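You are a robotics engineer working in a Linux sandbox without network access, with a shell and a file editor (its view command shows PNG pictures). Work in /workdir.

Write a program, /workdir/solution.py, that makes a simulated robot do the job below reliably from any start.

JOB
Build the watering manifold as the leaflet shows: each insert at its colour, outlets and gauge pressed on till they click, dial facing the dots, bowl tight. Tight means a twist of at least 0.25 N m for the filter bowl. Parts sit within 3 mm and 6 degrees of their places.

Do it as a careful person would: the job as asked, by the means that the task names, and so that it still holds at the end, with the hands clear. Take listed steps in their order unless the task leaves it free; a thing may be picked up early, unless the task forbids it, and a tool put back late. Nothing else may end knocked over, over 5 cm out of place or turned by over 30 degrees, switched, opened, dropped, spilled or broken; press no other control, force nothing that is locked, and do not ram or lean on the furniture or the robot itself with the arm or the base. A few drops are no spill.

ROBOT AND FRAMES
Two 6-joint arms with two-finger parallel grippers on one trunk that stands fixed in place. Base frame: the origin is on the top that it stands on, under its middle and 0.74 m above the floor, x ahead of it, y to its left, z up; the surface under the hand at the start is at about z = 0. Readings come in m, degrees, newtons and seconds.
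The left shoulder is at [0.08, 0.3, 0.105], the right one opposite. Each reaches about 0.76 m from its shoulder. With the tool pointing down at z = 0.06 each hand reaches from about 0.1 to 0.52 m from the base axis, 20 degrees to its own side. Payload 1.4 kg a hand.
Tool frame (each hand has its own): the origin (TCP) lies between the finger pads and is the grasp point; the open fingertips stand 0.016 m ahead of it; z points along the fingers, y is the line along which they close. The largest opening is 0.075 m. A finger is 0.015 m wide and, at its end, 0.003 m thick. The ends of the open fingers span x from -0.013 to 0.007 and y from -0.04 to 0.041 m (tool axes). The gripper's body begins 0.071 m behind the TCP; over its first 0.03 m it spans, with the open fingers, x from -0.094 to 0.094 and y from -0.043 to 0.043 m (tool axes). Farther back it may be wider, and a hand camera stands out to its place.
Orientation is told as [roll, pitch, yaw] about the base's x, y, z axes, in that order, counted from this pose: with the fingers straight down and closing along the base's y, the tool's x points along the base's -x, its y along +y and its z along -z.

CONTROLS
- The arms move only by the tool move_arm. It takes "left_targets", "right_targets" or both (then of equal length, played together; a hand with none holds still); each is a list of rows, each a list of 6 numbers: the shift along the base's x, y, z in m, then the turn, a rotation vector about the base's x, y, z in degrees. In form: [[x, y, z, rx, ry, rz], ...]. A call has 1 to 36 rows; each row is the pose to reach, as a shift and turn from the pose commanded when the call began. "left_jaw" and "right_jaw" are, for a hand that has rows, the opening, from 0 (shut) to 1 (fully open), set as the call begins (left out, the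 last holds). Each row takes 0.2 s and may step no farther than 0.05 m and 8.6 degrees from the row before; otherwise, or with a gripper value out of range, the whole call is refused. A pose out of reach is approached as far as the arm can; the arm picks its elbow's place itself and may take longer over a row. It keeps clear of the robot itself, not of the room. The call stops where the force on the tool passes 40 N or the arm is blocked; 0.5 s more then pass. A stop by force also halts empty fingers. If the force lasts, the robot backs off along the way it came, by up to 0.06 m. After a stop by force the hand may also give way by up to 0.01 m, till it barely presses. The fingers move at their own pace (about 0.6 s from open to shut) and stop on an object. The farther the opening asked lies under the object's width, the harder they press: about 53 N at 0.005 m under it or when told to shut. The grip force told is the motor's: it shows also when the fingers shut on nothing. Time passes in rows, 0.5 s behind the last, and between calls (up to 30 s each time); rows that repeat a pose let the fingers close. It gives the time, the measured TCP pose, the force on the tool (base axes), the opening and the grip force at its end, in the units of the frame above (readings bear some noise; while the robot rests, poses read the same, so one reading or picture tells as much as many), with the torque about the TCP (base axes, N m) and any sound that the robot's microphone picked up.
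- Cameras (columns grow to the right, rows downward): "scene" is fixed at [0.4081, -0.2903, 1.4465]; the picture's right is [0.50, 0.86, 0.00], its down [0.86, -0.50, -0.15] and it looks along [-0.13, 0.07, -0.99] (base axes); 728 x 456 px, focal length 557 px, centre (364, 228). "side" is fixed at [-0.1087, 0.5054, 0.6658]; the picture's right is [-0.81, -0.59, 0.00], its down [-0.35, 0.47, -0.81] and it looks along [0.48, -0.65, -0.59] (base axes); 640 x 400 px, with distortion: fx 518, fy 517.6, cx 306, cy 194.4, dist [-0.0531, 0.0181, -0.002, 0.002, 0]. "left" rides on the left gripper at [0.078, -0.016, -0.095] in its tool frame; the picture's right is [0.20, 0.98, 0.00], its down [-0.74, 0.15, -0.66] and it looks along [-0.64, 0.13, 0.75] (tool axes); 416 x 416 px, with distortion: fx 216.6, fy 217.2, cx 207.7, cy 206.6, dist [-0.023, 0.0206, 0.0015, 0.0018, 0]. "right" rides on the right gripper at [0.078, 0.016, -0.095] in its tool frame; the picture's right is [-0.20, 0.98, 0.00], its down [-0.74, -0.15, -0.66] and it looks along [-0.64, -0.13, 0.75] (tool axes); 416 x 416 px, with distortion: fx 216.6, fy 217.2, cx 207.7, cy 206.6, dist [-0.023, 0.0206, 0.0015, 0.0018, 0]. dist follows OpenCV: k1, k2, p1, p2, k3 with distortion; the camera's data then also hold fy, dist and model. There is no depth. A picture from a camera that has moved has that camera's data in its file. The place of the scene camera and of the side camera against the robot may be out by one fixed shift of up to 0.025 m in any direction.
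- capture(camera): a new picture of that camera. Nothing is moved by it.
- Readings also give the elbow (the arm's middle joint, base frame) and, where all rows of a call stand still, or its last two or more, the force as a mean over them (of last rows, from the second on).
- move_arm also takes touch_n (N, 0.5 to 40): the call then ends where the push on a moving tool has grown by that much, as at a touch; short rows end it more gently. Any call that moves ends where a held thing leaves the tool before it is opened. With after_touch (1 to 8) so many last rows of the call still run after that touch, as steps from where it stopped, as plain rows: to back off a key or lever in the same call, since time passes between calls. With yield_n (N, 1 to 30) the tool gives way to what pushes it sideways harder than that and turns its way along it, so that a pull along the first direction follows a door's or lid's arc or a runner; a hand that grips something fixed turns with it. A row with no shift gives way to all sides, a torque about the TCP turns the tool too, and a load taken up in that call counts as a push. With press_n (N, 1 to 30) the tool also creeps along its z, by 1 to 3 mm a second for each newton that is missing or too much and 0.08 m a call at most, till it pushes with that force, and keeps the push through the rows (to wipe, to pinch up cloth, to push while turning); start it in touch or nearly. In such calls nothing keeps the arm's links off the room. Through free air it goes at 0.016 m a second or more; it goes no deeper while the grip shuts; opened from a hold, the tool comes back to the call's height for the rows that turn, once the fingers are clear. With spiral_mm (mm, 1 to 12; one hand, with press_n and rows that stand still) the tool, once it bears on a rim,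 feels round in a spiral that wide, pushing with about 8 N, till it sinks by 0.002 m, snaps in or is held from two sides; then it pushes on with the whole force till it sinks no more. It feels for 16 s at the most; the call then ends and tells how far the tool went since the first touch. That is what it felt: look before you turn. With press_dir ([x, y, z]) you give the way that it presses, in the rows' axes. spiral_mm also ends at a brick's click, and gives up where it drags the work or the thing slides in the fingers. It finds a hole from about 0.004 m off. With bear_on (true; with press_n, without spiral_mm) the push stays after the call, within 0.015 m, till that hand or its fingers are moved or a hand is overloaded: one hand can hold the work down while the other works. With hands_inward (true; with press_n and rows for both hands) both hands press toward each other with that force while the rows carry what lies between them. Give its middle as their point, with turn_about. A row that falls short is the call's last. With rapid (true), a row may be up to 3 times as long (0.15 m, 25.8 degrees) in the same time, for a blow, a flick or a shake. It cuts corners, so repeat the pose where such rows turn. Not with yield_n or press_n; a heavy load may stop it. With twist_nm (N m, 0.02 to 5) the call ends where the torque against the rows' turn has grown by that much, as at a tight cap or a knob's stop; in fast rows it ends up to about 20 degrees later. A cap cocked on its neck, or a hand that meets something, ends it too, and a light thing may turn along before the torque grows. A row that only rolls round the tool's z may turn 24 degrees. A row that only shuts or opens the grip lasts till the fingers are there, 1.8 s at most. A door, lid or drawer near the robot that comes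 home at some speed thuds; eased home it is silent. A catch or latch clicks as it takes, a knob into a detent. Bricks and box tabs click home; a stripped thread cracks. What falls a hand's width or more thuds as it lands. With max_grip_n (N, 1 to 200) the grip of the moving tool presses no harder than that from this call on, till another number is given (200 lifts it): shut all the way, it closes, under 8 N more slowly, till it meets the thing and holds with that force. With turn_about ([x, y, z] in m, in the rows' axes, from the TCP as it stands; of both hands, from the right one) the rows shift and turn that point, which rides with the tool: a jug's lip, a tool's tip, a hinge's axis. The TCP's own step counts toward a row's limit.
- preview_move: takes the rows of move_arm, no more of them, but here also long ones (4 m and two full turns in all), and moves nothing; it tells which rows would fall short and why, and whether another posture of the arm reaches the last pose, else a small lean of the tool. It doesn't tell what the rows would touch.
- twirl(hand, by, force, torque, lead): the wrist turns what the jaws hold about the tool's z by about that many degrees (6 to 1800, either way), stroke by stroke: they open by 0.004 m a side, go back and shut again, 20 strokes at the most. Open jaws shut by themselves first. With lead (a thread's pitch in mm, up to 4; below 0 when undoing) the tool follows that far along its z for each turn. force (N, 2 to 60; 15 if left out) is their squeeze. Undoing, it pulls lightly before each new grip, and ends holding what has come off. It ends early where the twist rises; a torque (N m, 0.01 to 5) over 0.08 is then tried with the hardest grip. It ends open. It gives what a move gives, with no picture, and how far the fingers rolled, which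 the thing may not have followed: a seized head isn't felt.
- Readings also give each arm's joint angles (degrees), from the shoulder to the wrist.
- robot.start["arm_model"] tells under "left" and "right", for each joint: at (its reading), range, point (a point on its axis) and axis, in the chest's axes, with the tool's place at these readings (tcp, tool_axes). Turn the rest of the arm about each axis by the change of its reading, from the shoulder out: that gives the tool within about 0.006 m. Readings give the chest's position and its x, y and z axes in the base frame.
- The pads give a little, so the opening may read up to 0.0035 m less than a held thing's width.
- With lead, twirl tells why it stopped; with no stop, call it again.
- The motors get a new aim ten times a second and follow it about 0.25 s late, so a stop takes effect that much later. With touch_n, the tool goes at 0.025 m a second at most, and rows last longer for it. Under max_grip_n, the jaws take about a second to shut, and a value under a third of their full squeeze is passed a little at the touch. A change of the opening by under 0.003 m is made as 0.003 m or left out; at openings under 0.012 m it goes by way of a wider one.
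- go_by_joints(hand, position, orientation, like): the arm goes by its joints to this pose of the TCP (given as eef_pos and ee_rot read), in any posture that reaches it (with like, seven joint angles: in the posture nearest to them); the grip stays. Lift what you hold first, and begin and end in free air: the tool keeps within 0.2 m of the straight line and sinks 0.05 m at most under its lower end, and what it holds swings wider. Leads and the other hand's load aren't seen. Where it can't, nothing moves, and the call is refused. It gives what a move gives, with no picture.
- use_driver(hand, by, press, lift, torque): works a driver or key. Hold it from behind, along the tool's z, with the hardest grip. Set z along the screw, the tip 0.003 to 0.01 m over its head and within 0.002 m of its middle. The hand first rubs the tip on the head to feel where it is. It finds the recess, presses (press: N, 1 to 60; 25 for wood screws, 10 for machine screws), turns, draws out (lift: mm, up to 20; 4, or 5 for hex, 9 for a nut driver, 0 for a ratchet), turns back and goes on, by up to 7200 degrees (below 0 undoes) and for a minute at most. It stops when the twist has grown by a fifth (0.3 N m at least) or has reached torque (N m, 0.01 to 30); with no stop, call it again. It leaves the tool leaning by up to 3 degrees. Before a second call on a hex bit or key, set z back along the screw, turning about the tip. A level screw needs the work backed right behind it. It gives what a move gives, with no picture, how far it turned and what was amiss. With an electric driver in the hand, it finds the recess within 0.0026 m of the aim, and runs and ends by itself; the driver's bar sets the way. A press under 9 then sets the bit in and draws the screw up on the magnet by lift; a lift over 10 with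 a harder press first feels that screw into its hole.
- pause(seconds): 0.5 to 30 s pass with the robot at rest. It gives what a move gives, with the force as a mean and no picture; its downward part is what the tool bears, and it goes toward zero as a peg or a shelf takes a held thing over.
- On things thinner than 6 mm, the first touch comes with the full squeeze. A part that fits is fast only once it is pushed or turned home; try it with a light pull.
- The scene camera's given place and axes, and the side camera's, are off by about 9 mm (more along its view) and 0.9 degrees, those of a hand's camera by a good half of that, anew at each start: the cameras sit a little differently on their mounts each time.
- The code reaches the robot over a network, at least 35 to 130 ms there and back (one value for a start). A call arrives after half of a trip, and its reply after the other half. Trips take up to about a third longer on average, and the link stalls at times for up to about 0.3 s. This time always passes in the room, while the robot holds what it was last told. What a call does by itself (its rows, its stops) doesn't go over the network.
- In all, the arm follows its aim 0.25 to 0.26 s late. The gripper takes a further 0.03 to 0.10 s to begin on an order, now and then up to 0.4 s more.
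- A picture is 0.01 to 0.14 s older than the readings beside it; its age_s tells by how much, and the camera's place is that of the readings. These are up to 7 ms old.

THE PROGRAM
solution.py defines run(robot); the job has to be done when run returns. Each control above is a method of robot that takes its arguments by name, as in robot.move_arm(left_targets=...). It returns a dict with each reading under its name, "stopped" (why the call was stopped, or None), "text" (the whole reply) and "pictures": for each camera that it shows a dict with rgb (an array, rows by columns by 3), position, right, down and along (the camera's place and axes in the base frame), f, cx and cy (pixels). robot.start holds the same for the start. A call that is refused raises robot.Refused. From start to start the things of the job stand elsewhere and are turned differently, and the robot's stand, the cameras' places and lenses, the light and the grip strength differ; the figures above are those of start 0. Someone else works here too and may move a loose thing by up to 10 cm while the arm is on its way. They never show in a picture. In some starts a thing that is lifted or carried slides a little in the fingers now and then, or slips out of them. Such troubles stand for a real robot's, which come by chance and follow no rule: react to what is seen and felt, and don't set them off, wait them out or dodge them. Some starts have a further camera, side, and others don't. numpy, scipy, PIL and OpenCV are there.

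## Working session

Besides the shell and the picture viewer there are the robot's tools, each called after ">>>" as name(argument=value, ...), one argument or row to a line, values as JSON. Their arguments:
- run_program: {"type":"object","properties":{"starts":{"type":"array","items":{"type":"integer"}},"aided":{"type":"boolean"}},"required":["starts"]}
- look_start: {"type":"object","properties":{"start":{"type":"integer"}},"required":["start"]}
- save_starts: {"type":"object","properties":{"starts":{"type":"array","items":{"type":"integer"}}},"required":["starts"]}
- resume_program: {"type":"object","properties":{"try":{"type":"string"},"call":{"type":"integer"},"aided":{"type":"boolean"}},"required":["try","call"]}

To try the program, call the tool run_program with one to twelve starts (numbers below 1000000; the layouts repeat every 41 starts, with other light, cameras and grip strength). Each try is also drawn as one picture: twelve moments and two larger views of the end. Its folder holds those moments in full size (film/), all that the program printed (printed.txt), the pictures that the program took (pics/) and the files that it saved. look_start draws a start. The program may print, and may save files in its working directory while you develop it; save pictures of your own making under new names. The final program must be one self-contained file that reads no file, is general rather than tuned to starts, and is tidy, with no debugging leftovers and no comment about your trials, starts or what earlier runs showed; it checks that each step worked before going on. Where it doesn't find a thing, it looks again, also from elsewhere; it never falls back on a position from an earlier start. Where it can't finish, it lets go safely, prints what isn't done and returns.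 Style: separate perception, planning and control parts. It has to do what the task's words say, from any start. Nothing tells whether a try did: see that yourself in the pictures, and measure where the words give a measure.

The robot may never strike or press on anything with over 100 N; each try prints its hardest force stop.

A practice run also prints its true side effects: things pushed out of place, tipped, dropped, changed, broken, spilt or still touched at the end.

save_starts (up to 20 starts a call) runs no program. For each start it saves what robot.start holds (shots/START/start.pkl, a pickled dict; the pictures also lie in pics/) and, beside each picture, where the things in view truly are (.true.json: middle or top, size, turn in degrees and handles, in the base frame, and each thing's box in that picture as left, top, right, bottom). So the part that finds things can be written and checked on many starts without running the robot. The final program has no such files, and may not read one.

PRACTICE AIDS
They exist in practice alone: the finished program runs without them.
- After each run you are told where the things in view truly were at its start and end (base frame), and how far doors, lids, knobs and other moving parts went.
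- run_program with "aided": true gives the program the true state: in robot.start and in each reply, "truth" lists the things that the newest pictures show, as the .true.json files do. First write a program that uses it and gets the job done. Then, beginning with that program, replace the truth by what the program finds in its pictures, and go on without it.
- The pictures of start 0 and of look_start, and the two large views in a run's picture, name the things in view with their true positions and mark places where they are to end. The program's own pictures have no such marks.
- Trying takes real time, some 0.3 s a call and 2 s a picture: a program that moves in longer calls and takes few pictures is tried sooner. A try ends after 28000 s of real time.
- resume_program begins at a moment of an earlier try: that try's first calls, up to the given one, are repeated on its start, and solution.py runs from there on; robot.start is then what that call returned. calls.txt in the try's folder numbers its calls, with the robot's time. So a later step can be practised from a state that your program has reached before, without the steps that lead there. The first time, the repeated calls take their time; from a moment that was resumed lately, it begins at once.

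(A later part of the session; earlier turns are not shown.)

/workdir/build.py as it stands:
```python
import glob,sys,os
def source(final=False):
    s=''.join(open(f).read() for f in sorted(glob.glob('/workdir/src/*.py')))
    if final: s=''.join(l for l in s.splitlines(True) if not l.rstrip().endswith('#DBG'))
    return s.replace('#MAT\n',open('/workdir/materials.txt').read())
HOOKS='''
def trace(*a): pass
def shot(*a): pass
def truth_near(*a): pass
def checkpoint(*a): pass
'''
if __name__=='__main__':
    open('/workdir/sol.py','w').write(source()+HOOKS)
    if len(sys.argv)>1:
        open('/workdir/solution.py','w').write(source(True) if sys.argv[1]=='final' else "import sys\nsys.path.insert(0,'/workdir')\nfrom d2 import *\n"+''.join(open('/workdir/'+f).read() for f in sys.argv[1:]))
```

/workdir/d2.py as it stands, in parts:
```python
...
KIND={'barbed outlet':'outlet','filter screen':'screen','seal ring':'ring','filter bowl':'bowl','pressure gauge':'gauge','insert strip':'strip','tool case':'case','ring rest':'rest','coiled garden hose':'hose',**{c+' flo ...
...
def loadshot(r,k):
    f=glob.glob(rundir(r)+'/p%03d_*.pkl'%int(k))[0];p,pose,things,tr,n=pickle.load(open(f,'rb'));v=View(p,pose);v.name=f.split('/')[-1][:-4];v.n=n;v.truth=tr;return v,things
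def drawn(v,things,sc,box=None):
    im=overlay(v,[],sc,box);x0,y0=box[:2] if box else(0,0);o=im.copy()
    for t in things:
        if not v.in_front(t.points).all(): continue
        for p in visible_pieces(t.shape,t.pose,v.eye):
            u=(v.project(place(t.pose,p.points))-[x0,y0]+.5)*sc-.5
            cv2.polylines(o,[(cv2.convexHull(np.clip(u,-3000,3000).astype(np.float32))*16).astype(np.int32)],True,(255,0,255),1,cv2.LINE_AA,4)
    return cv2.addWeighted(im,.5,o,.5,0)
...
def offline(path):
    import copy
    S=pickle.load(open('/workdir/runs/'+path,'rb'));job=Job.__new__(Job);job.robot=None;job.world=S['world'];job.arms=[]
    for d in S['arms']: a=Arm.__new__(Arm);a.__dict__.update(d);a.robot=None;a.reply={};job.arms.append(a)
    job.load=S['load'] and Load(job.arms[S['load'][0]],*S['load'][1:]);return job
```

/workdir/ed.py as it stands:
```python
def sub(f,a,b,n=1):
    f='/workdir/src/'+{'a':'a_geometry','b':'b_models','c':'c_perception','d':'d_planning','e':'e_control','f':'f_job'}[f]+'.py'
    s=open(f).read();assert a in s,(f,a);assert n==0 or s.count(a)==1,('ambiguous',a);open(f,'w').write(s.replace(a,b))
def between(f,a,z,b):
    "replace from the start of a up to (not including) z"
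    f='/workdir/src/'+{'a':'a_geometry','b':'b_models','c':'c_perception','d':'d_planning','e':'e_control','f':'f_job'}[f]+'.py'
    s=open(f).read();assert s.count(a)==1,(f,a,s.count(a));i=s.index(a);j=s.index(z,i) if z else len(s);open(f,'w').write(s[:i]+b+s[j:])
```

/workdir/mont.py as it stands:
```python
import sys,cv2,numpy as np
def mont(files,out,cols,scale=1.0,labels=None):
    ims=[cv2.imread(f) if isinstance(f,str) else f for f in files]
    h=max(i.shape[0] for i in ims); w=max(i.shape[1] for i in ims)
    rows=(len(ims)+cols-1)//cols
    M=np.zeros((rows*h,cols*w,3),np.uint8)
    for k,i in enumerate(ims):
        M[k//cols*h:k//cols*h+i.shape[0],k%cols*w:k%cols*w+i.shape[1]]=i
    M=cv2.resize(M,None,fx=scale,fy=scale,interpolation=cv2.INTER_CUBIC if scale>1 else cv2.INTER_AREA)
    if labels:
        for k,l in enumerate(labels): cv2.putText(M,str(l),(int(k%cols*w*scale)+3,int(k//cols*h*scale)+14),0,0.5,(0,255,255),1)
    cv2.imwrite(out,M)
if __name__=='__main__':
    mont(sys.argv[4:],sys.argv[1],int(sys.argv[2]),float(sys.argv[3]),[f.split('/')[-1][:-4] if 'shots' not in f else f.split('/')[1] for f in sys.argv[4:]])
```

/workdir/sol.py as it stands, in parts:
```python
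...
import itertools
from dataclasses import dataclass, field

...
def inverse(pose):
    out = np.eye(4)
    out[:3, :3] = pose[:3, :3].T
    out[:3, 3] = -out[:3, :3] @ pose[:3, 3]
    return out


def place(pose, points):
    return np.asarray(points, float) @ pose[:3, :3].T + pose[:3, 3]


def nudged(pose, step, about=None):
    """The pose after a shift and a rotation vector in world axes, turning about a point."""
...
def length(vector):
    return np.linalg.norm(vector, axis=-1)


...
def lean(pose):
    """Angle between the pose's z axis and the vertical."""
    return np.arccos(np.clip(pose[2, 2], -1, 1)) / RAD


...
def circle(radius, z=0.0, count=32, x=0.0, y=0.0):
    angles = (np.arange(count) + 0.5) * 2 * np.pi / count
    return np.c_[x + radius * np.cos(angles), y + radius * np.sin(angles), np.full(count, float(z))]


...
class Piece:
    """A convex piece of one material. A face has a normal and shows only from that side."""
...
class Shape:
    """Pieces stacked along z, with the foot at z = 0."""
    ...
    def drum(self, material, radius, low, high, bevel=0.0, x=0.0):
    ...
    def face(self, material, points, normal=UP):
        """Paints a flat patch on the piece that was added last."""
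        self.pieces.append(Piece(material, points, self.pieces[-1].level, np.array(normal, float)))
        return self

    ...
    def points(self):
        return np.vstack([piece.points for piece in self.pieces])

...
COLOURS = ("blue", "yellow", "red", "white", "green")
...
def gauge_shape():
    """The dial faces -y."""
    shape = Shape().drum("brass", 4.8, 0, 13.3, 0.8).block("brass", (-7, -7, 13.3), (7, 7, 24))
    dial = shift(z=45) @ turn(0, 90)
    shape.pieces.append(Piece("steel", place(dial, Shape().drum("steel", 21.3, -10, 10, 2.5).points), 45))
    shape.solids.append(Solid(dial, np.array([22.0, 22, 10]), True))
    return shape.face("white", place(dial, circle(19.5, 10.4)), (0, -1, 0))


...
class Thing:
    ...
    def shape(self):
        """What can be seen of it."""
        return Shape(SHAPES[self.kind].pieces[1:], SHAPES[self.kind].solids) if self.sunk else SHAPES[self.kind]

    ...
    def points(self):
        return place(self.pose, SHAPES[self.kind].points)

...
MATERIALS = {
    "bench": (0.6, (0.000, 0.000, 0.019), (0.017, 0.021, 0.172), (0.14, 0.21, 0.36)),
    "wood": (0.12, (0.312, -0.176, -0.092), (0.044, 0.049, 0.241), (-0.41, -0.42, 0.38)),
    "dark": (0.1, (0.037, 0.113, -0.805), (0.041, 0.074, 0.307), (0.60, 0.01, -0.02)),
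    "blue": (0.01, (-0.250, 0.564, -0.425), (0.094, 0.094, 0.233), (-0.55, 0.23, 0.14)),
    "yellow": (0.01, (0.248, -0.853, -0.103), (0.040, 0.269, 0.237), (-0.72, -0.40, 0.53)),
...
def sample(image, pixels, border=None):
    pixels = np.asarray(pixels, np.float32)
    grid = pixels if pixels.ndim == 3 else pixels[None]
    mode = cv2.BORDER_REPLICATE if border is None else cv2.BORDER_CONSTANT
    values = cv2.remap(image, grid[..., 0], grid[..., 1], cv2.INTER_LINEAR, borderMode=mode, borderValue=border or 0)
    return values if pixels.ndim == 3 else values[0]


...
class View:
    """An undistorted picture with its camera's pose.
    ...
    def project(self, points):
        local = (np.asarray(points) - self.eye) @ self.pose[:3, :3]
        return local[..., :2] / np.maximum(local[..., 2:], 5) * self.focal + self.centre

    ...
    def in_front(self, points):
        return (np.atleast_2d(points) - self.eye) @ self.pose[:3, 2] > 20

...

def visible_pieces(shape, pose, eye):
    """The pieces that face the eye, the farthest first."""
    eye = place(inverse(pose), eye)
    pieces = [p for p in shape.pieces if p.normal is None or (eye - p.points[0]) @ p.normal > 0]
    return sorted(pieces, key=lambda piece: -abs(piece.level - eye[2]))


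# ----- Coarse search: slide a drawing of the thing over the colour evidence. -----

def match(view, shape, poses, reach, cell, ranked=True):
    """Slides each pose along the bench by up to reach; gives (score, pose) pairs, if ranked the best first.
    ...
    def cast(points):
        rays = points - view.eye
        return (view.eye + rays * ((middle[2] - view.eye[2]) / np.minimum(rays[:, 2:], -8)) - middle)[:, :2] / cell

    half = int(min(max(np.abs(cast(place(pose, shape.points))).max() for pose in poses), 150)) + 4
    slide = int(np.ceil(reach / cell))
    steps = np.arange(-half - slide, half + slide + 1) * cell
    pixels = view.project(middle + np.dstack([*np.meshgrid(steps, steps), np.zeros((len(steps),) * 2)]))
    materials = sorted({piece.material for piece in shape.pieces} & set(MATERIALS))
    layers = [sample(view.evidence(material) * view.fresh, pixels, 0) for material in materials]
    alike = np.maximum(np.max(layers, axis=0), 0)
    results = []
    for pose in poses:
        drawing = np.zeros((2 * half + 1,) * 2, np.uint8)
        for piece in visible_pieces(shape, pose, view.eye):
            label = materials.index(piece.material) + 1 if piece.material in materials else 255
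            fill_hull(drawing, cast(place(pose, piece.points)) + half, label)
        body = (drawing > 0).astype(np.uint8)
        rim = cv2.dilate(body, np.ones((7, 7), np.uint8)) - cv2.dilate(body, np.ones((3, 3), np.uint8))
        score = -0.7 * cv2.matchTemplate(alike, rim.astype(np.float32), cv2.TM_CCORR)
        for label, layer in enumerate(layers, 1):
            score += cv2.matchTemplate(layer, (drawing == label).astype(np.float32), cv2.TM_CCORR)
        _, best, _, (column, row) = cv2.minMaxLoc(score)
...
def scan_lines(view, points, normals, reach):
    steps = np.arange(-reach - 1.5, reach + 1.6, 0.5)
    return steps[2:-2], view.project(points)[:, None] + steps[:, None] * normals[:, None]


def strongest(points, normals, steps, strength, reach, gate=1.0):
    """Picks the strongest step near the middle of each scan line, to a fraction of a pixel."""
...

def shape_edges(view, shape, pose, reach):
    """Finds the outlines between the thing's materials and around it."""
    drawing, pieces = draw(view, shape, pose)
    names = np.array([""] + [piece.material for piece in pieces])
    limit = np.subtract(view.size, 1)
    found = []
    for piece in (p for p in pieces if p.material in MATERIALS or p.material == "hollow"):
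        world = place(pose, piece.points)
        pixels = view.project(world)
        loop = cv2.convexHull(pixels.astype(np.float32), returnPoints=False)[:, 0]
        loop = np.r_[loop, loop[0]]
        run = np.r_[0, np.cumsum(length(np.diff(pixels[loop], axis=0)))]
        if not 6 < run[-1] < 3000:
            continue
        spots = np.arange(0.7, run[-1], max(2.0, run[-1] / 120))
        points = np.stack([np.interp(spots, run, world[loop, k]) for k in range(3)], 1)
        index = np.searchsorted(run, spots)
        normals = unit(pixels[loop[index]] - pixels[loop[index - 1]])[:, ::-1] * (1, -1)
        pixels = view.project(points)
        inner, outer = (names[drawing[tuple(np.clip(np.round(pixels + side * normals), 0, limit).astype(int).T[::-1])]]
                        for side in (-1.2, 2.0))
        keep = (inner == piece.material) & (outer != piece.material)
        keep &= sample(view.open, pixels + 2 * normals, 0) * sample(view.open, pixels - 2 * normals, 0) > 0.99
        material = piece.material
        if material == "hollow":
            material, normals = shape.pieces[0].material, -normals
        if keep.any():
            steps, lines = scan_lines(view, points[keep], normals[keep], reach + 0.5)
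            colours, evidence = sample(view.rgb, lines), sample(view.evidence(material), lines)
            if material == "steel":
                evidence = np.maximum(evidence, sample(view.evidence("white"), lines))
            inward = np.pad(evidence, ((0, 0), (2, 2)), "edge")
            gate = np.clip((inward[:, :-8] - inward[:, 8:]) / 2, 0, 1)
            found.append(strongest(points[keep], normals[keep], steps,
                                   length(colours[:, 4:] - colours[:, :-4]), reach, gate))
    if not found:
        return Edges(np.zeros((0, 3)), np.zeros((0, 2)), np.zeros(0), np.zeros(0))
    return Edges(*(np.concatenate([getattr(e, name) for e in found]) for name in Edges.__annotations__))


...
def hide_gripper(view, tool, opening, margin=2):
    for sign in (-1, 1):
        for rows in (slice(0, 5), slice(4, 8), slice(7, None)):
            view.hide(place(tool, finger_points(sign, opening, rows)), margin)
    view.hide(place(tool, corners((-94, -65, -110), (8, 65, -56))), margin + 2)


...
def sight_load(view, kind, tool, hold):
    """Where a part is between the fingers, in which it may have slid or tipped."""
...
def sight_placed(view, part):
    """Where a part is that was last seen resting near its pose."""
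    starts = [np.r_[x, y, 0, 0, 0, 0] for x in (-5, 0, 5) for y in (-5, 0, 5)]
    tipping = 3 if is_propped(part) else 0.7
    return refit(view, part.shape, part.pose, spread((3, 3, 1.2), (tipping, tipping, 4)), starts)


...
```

View /workdir/v/a.png

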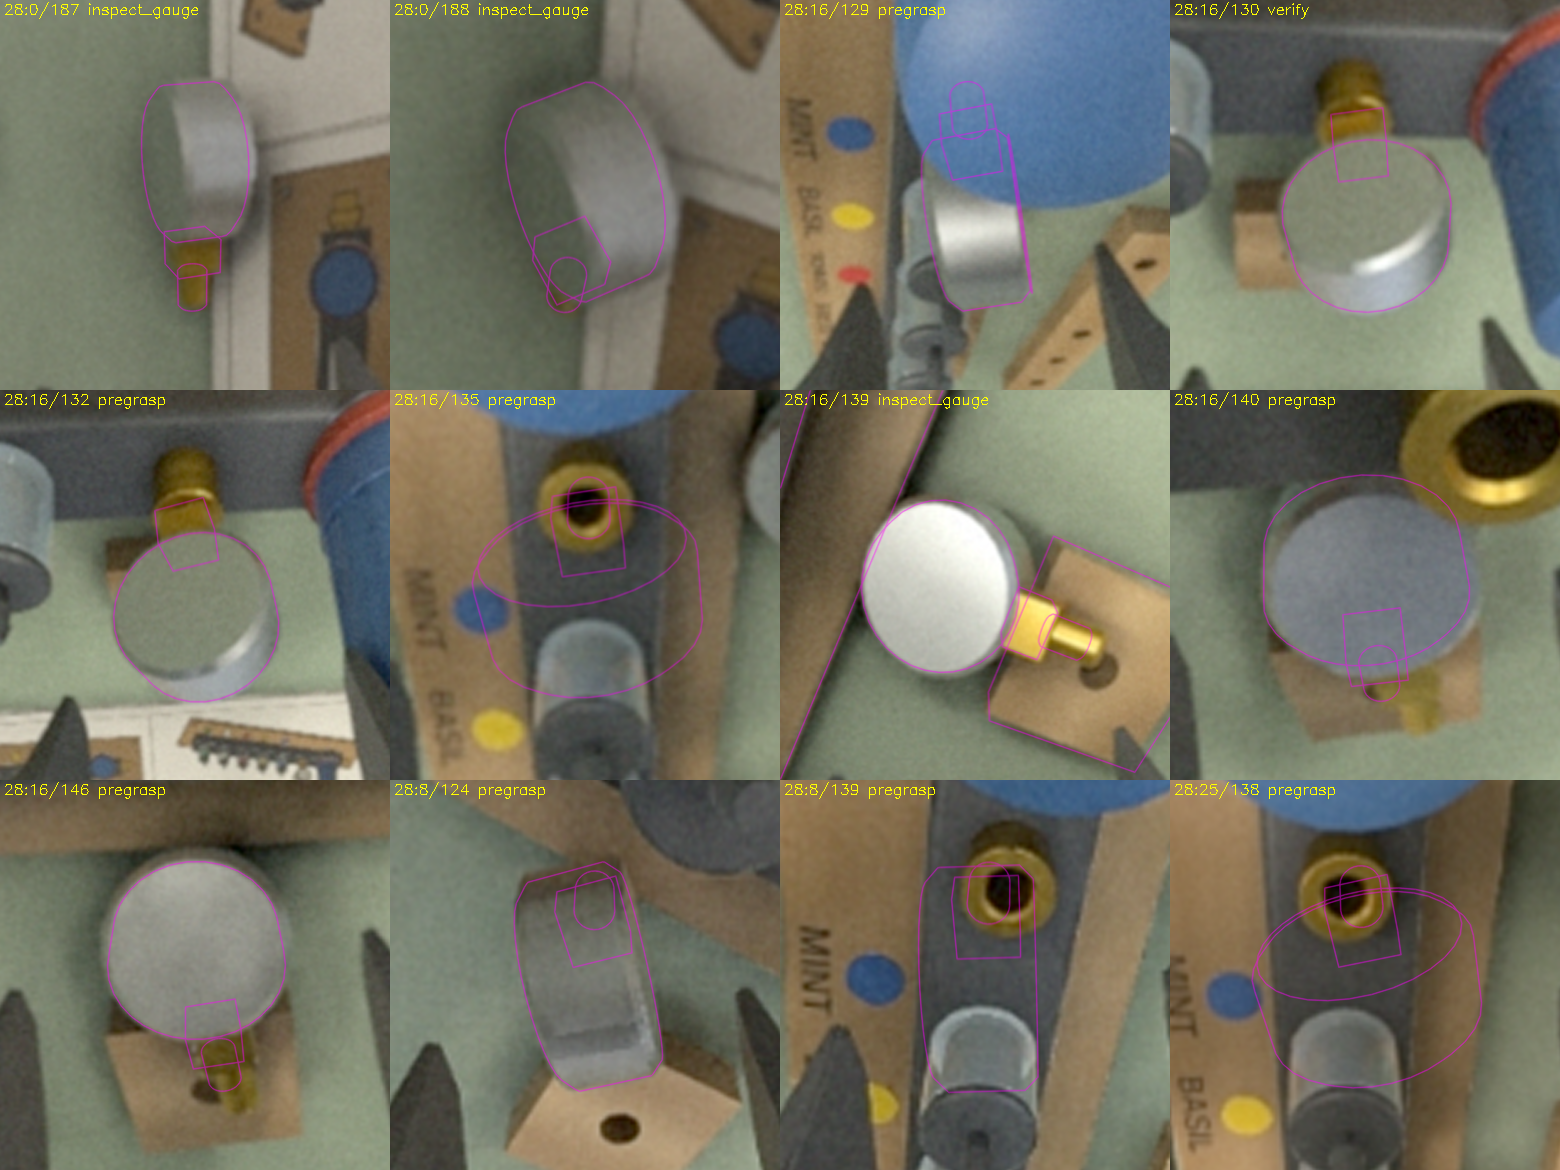

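```bash
cd /workdir && cat > t20.py <<'EOF'
# dataset of gauge close-ups with truth
from d2 import *
import glob,os
D=[]
for d in sorted(glob.glob('runs/02[678]_start*')):
    run=d.split('/')[1];r='%d:%s'%(int(run[:3]),run.split('start')[1]);L=pickle.load(open(d+'/calls.pkl','rb'))
    if not os.path.exists(d+'/state_prep.pkl'): continue
    job=offline(run+'/state_prep.pkl');B=job.world.board
    # offset of my frame against truth: from things seen close
    offs=[]
    files=sorted(glob.glob(d+'/p*.pkl'))
    for f in files:
        if 'pregrasp' in f or 'inspect' in f:
            p,pose,th,tr,n=pickle.load(open(f,'rb'))
            for t in th:
                if t.kind in COLOURS and lean(t.pose)<3 and (len(th)==1 or t.grain<1):
                    offs+=[t.middle-np.array(x['centre'])*1000 for x in tr if KIND.get(x['name'])==t.kind]
    if not offs: continue
    off=np.median(offs,axis=0)
    for f in files:
        p,pose,th,tr,n=pickle.load(open(f,'rb'));tag=f.split('/')[-1][5:-4]
        g=[t for t in th if t.kind=='gauge']
        if 'survey' in tag: continue
        if not(tag in('pregrasp','verify','load') and g or 'gauge' in tag): continue
        T=[x for x in tr if x['name']=='pressure gauge'];c=np.array(T[0]['centre'])*1000+off if T else None
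        v=View(p,pose)
        if 'search' in tag and (c is None or not(v.in_front(c)[0] and length(v.project(c)-(208,130))<150)): continue
        side='right' if length(np.array(p['position'])*1000-np.array(L[n-2][2]['right_eef_pos'])*1000)<140 else 'left'
        D.append(dict(r=r,k=int(f.split('/p')[-1][:3]),tag=tag,c=c,T=T[0] if T else None,side=side,opening=L[n-2][2][side+'_opening']*1000,mount=job.arms[side=='left'].calibration.mount,g=g))
pickle.dump(D,open('gauge.pkl','wb'));print(len(D));import collections;print(collections.Counter(x['tag'] for x in D));print(D[0]['T'])
EOF
python3 t20.py; python3 - <<'EOF'
from d2 import *
D=pickle.load(open('gauge.pkl','rb'));ims=[];names=[]
S=[x for x in D if x['tag'] in('verify','inspect_gauge','pregrasp') and x['g'] and x['c'] is not None and length(x['g'][0].middle-x['c'])<6]
for x in S[::max(1,len(S)//30)][:30]:
    v,th=loadshot(x['r'],x['k']);t=x['g'][0];u=v.project(t.points);c=(u.min(0)+u.max(0))/2;rr=(u.max(0)-u.min(0)).max()*.62;px=260
    ims.append(cv2.resize(drawn(v,[],px/(2*rr),(c[0]-rr,c[1]-rr,c[0]+rr,c[1]+rr)),(px,px)));names.append('%s/%d'%(x['r'],x['k']))
print(len(S));mont(ims,'v/a.png',6,1,names)
EOF
```

```text
252
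Counter({'load': 86, 'inspect_gauge': 72, 'pregrasp': 38, 'search_gauge': 35, 'verify': 21})
{'name': 'pressure gauge', 'centre': [0.491, -0.108, 0.01], 'size': [0.044, 0.02, 0.067], 'yaw': 5.0, 'tilt': 90, 'foot_top_z': [0.0, 0.02]}
91
```

View /workdir/v/a.png

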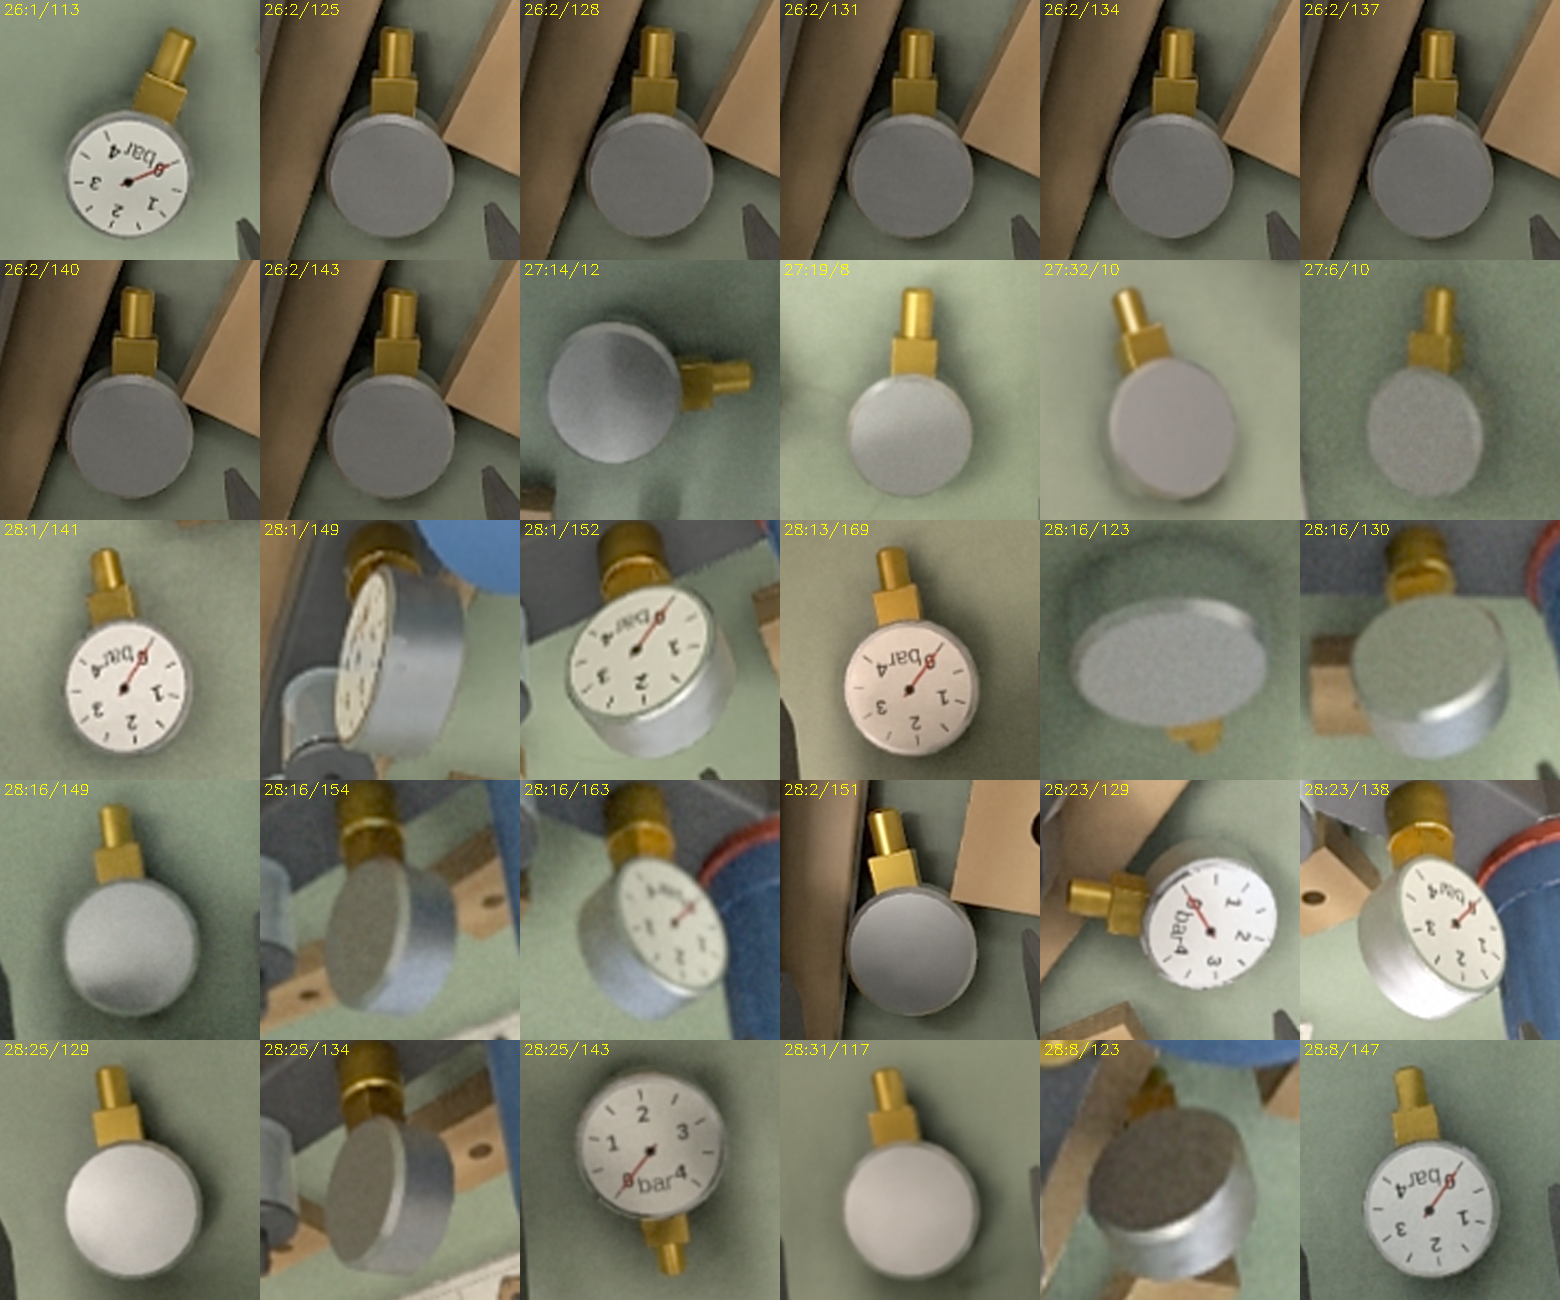

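```bash
cd /workdir && cat > t21.py <<'EOF'
# gauge fits: share and error against truth
from d2 import *
import sol,sys
D=pickle.load(open('gauge.pkl','rb'));rs=np.random.default_rng(0)
def view(x):
    v,th=loadshot(x['r'],x['k'])
    if x['tag']!='load': hide_gripper(v,v.pose@inverse(x['mount']),x['opening'])
    return v,th
def one(x):
    v,th=view(x);t=x['g'][0];rs=np.random.default_rng(x['k']);true=x['c'] is not None and length(t.middle-x['c'])<9
    P=nudged(t.pose,np.r_[rs.normal(size=3)*(1,1,.4),0,0,rs.normal()*1.5],t.middle)
    if x['tag']=='load': tool=v.pose@inverse(x['mount']);f=sight_load(v,'gauge',tool,inverse(tool)@P)
    else: f=sight_placed(v,Thing('gauge',P,t.sunk))
    e=place(f.pose,(0,0,34.5))-x['c'] if true else np.zeros(3)
    return (x['tag'][:4],'flat' if abs(t.pose[2,1])>.7 else 'up',true,f.share,length(e),x['r'],x['k'],e)
if __name__=='__main__':
    from multiprocessing import Pool
    S=[x for x in D if x['g'] and 'search' not in x['tag'] and not(x['r']=='26:2' and x['k']>126)];R=Pool(2).map(one,S)
    for key in sorted({r[:3] for r in R}):
        A=np.array([r[3:5] for r in R if r[:3]==key]);print(key,len(A),'share',np.percentile(A[:,0],[0,10,50,100]),'err',np.percentile(A[:,1],[50,90,100]))
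    if len(sys.argv)>1:
        for r in R:
            if r[2] and (r[3]<.45 or r[4]>4) or not r[2] and r[3]>.33: print(*r[:3],'%.2f'%r[3],*r[5:])
EOF
python3 t21.py; cp -r src src_bak28
python3 - <<'EOF'
from ed import *
sub('a','from dataclasses import dataclass, field','from dataclasses import dataclass, field, replace')
sub('b','''    shape.pieces.append(Piece("steel", place(dial, Shape().drum("steel", 21.3, -10, 10, 2.5).points), 45))''','''    shape.pieces.append(Piece("case", place(dial, Shape().drum("case", 21.8, -10, 10, 1.2).points), 45))''')
sub('b','''    return shape.face("white", place(dial, circle(19.5, 10.4)), (0, -1, 0))''','''    shape.face("white", place(dial, circle(19.8, 10.4)), (0, -1, 0))
    return shape.face("back", place(dial, circle(21, -9.5)), (0, 1, 0))''')
between('c','def visible_pieces','\n\n# ----- Coarse search','''def visible_pieces(shape, pose, eye):
    """The pieces that face the eye, the farthest first. Of a gauge's steel, what is upright mirrors the bench."""
    eye = place(inverse(pose), eye)
    looks = {"case": "mirror", "back": "steel"} if abs(pose[2, 1]) > 0.7 else {"case": "steel", "back": "mirror"}
    pieces = [replace(piece, material=looks[piece.material]) if piece.material in looks else piece
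              for piece in shape.pieces if piece.normal is None or (eye - piece.points[0]) @ piece.normal > 0]
    return sorted(pieces, key=lambda piece: -abs(piece.level - eye[2]))
''')
sub('c','''    materials = sorted({piece.material for piece in shape.pieces} & set(MATERIALS))
''','''    shown = [visible_pieces(shape, pose, view.eye) for pose in poses]
    materials = sorted({piece.material for pieces in shown for piece in pieces} & set(MATERIALS))
''')
sub('c','''    for pose in poses:
        drawing = np.zeros((2 * half + 1,) * 2, np.uint8)
        for piece in visible_pieces(shape, pose, view.eye):''','''    for pose, pieces in zip(poses, shown):
        drawing = np.zeros((2 * half + 1,) * 2, np.uint8)
        for piece in pieces:''')
sub('c','''if p.material in MATERIALS or p.material == "hollow"):''','''if p.material in (*MATERIALS, "hollow", "mirror")):''')
between('c','''        material = piece.material
        if material == "hollow":''','    if not found:\n        return Edges','''        material = piece.material
        if material == "hollow":
            material, normals = shape.pieces[0].material, -normals
        if keep.any():
            steps, lines = scan_lines(view, points[keep], normals[keep], reach + 0.5)
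            colours = sample(view.rgb, lines)
            found.append(strongest(points[keep], normals[keep], steps, length(colours[:, 4:] - colours[:, :-4]),
                                   reach, leaving(view, material, lines)))
''')
sub('c','''def shape_edges(view, shape, pose, reach):''','''def leaving(view, material, lines):
    """For each step along the scan lines: how sure it is that the material ends there, from 0 to 1."""
    if material == "mirror":
        return GATES[0]
    evidence = np.max([sample(view.evidence(name), lines) for name in {material, "white" if material == "steel" else material}], 0)
    inward = np.pad(evidence, ((0, 0), (2, 2)), "edge")
    return np.clip((inward[:, :-8] - inward[:, 8:]) / 2, GATES[1] if material == "steel" else 0, 1)


import os
GATES = eval(os.environ.get("GATES", "0.6, 0.5"))


def shape_edges(view, shape, pose, reach):''')
EOF
python3 build.py; for g in "0.6,0.5" "1,1" "0.4,0.3"; do echo "== $g"; GATES=$g python3 t21.py; done
```

```text
('insp', 'flat', np.False_) 4 share [0.57 0.57 0.58 0.59] err [0. 0. 0.]
('insp', 'flat', np.True_) 24 share [0.48 0.53 0.66 0.82] err [2.79 4.52 5.8 ]
('insp', 'up', np.False_) 19 share [0.19 0.3  0.32 0.73] err [0. 0. 0.]
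('insp', 'up', np.True_) 5 share [0.2  0.31 0.66 0.77] err [3.31 3.97 4.38]
('load', 'flat', np.True_) 28 share [0.46 0.52 0.61 0.85] err [3.15 6.08 9.15]
('load', 'up', np.True_) 58 share [0.31 0.35 0.43 0.73] err [3.28 8.35 9.33]
('preg', 'flat', np.False_) 4 share [0.46 0.49 0.6  0.65] err [0. 0. 0.]
('preg', 'flat', np.True_) 19 share [0.44 0.5  0.61 0.79] err [3.62 5.72 9.32]
('preg', 'up', np.False_) 3 share [0.11 0.12 0.16 0.3 ] err [0. 0. 0.]
('preg', 'up', np.True_) 12 share [0.24 0.27 0.55 0.67] err [3.65 5.29 7.32]
('veri', 'up', np.False_) 6 share [0.1  0.11 0.13 0.21] err [0. 0. 0.]
('veri', 'up', np.True_) 15 share [0.67 0.7  0.74 0.79] err [3.4  4.4  5.06]
== 0.6,0.5
('insp', 'flat', np.False_) 4 share [0.42 0.43 0.48 0.57] err [0. 0. 0.]
('insp', 'flat', np.True_) 24 share [0.48 0.51 0.65 0.84] err [2.83 4.48 5.83]
('insp', 'up', np.False_) 19 share [0.15 0.17 0.34 0.58] err [0. 0. 0.]
('insp', 'up', np.True_) 5 share [0.48 0.53 0.65 0.81] err [2.85 3.81 3.86]
('load', 'flat', np.True_) 28 share [0.49 0.56 0.66 0.84] err [3.07 5.57 8.12]
('load', 'up', np.True_) 58 share [0.33 0.43 0.51 0.8 ] err [2.94 6.49 9.13]
('preg', 'flat', np.False_) 4 share [0.43 0.43 0.47 0.51] err [0. 0. 0.]
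('preg', 'flat', np.True_) 19 share [0.47 0.5  0.61 0.84] err [3.66 5.14 8.03]
('preg', 'up', np.False_) 3 share [0.15 0.16 0.19 0.48] err [0. 0. 0.]
('preg', 'up', np.True_) 12 share [0.28 0.31 0.65 0.76] err [2.84 3.98 4.06]
('veri', 'up', np.False_) 6 share [0.07 0.1  0.2  0.25] err [0. 0. 0.]
('veri', 'up', np.True_) 15 share [0.6  0.64 0.73 0.79] err [2.17 3.07 3.73]
== 1,1
('insp', 'flat', np.False_) 4 share [0.42 0.43 0.44 0.55] err [0. 0. 0.]
('insp', 'flat', np.True_) 24 share [0.44 0.61 0.68 0.83] err [2.88 4.23 7.29]
('insp', 'up', np.False_) 19 share [0.19 0.21 0.34 0.59] err [0. 0. 0.]
('insp', 'up', np.True_) 5 share [0.54 0.55 0.68 0.78] err [2.82 3.51 3.7 ]
('load', 'flat', np.True_) 28 share [0.56 0.6  0.7  0.85] err [2.87 4.71 8.22]
('load', 'up', np.True_) 58 share [0.35 0.45 0.55 0.83] err [2.99 6.93 9.97]
('preg', 'flat', np.False_) 4 share [0.47 0.48 0.52 0.55] err [0. 0. 0.]
('preg', 'flat', np.True_) 19 share [0.5  0.54 0.66 0.88] err [3.06 5.96 7.56]
('preg', 'up', np.False_) 3 share [0.16 0.17 0.21 0.47] err [0. 0. 0.]
('preg', 'up', np.True_) 12 share [0.26 0.38 0.63 0.82] err [2.84 4.33 4.61]
('veri', 'up', np.False_) 6 share [0.17 0.19 0.27 0.32] err [0. 0. 0.]
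('veri', 'up', np.True_) 15 share [0.62 0.64 0.72 0.8 ] err [2.18 3.05 3.79]
== 0.4,0.3
('insp', 'flat', np.False_) 4 share [0.41 0.42 0.45 0.51] err [0. 0. 0.]
('insp', 'flat', np.True_) 24 share [0.47 0.52 0.62 0.84] err [3.   4.55 5.64]
('insp', 'up', np.False_) 19 share [0.17 0.17 0.33 0.55] err [0. 0. 0.]
('insp', 'up', np.True_) 5 share [0.28 0.38 0.61 0.71] err [2.79 3.09 3.22]
('load', 'flat', np.True_) 28 share [0.49 0.55 0.65 0.85] err [3.23 6.17 9.24]
('load', 'up', np.True_) 58 share [0.32 0.41 0.51 0.78] err [2.98 6.05 8.95]
('preg', 'flat', np.False_) 4 share [0.37 0.38 0.44 0.5 ] err [0. 0. 0.]
('preg', 'flat', np.True_) 19 share [0.44 0.47 0.59 0.82] err [3.48 5.05 8.17]
('preg', 'up', np.False_) 3 share [0.11 0.13 0.17 0.36] err [0. 0. 0.]
('preg', 'up', np.True_) 12 share [0.27 0.3  0.58 0.7 ] err [2.98 3.87 4.53]
('veri', 'up', np.False_) 6 share [0.06 0.08 0.18 0.22] err [0. 0. 0.]
('veri', 'up', np.True_) 15 share [0.6  0.63 0.71 0.79] err [2.17 3.1  3.74]
```

```bash
cd /workdir; wc -l src/*
```

```text
   168 src/a_geometry.py
   217 src/b_models.py
   996 src/c_perception.py
   500 src/d_planning.py
   187 src/e_control.py
   523 src/f_job.py
  2591 total
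```

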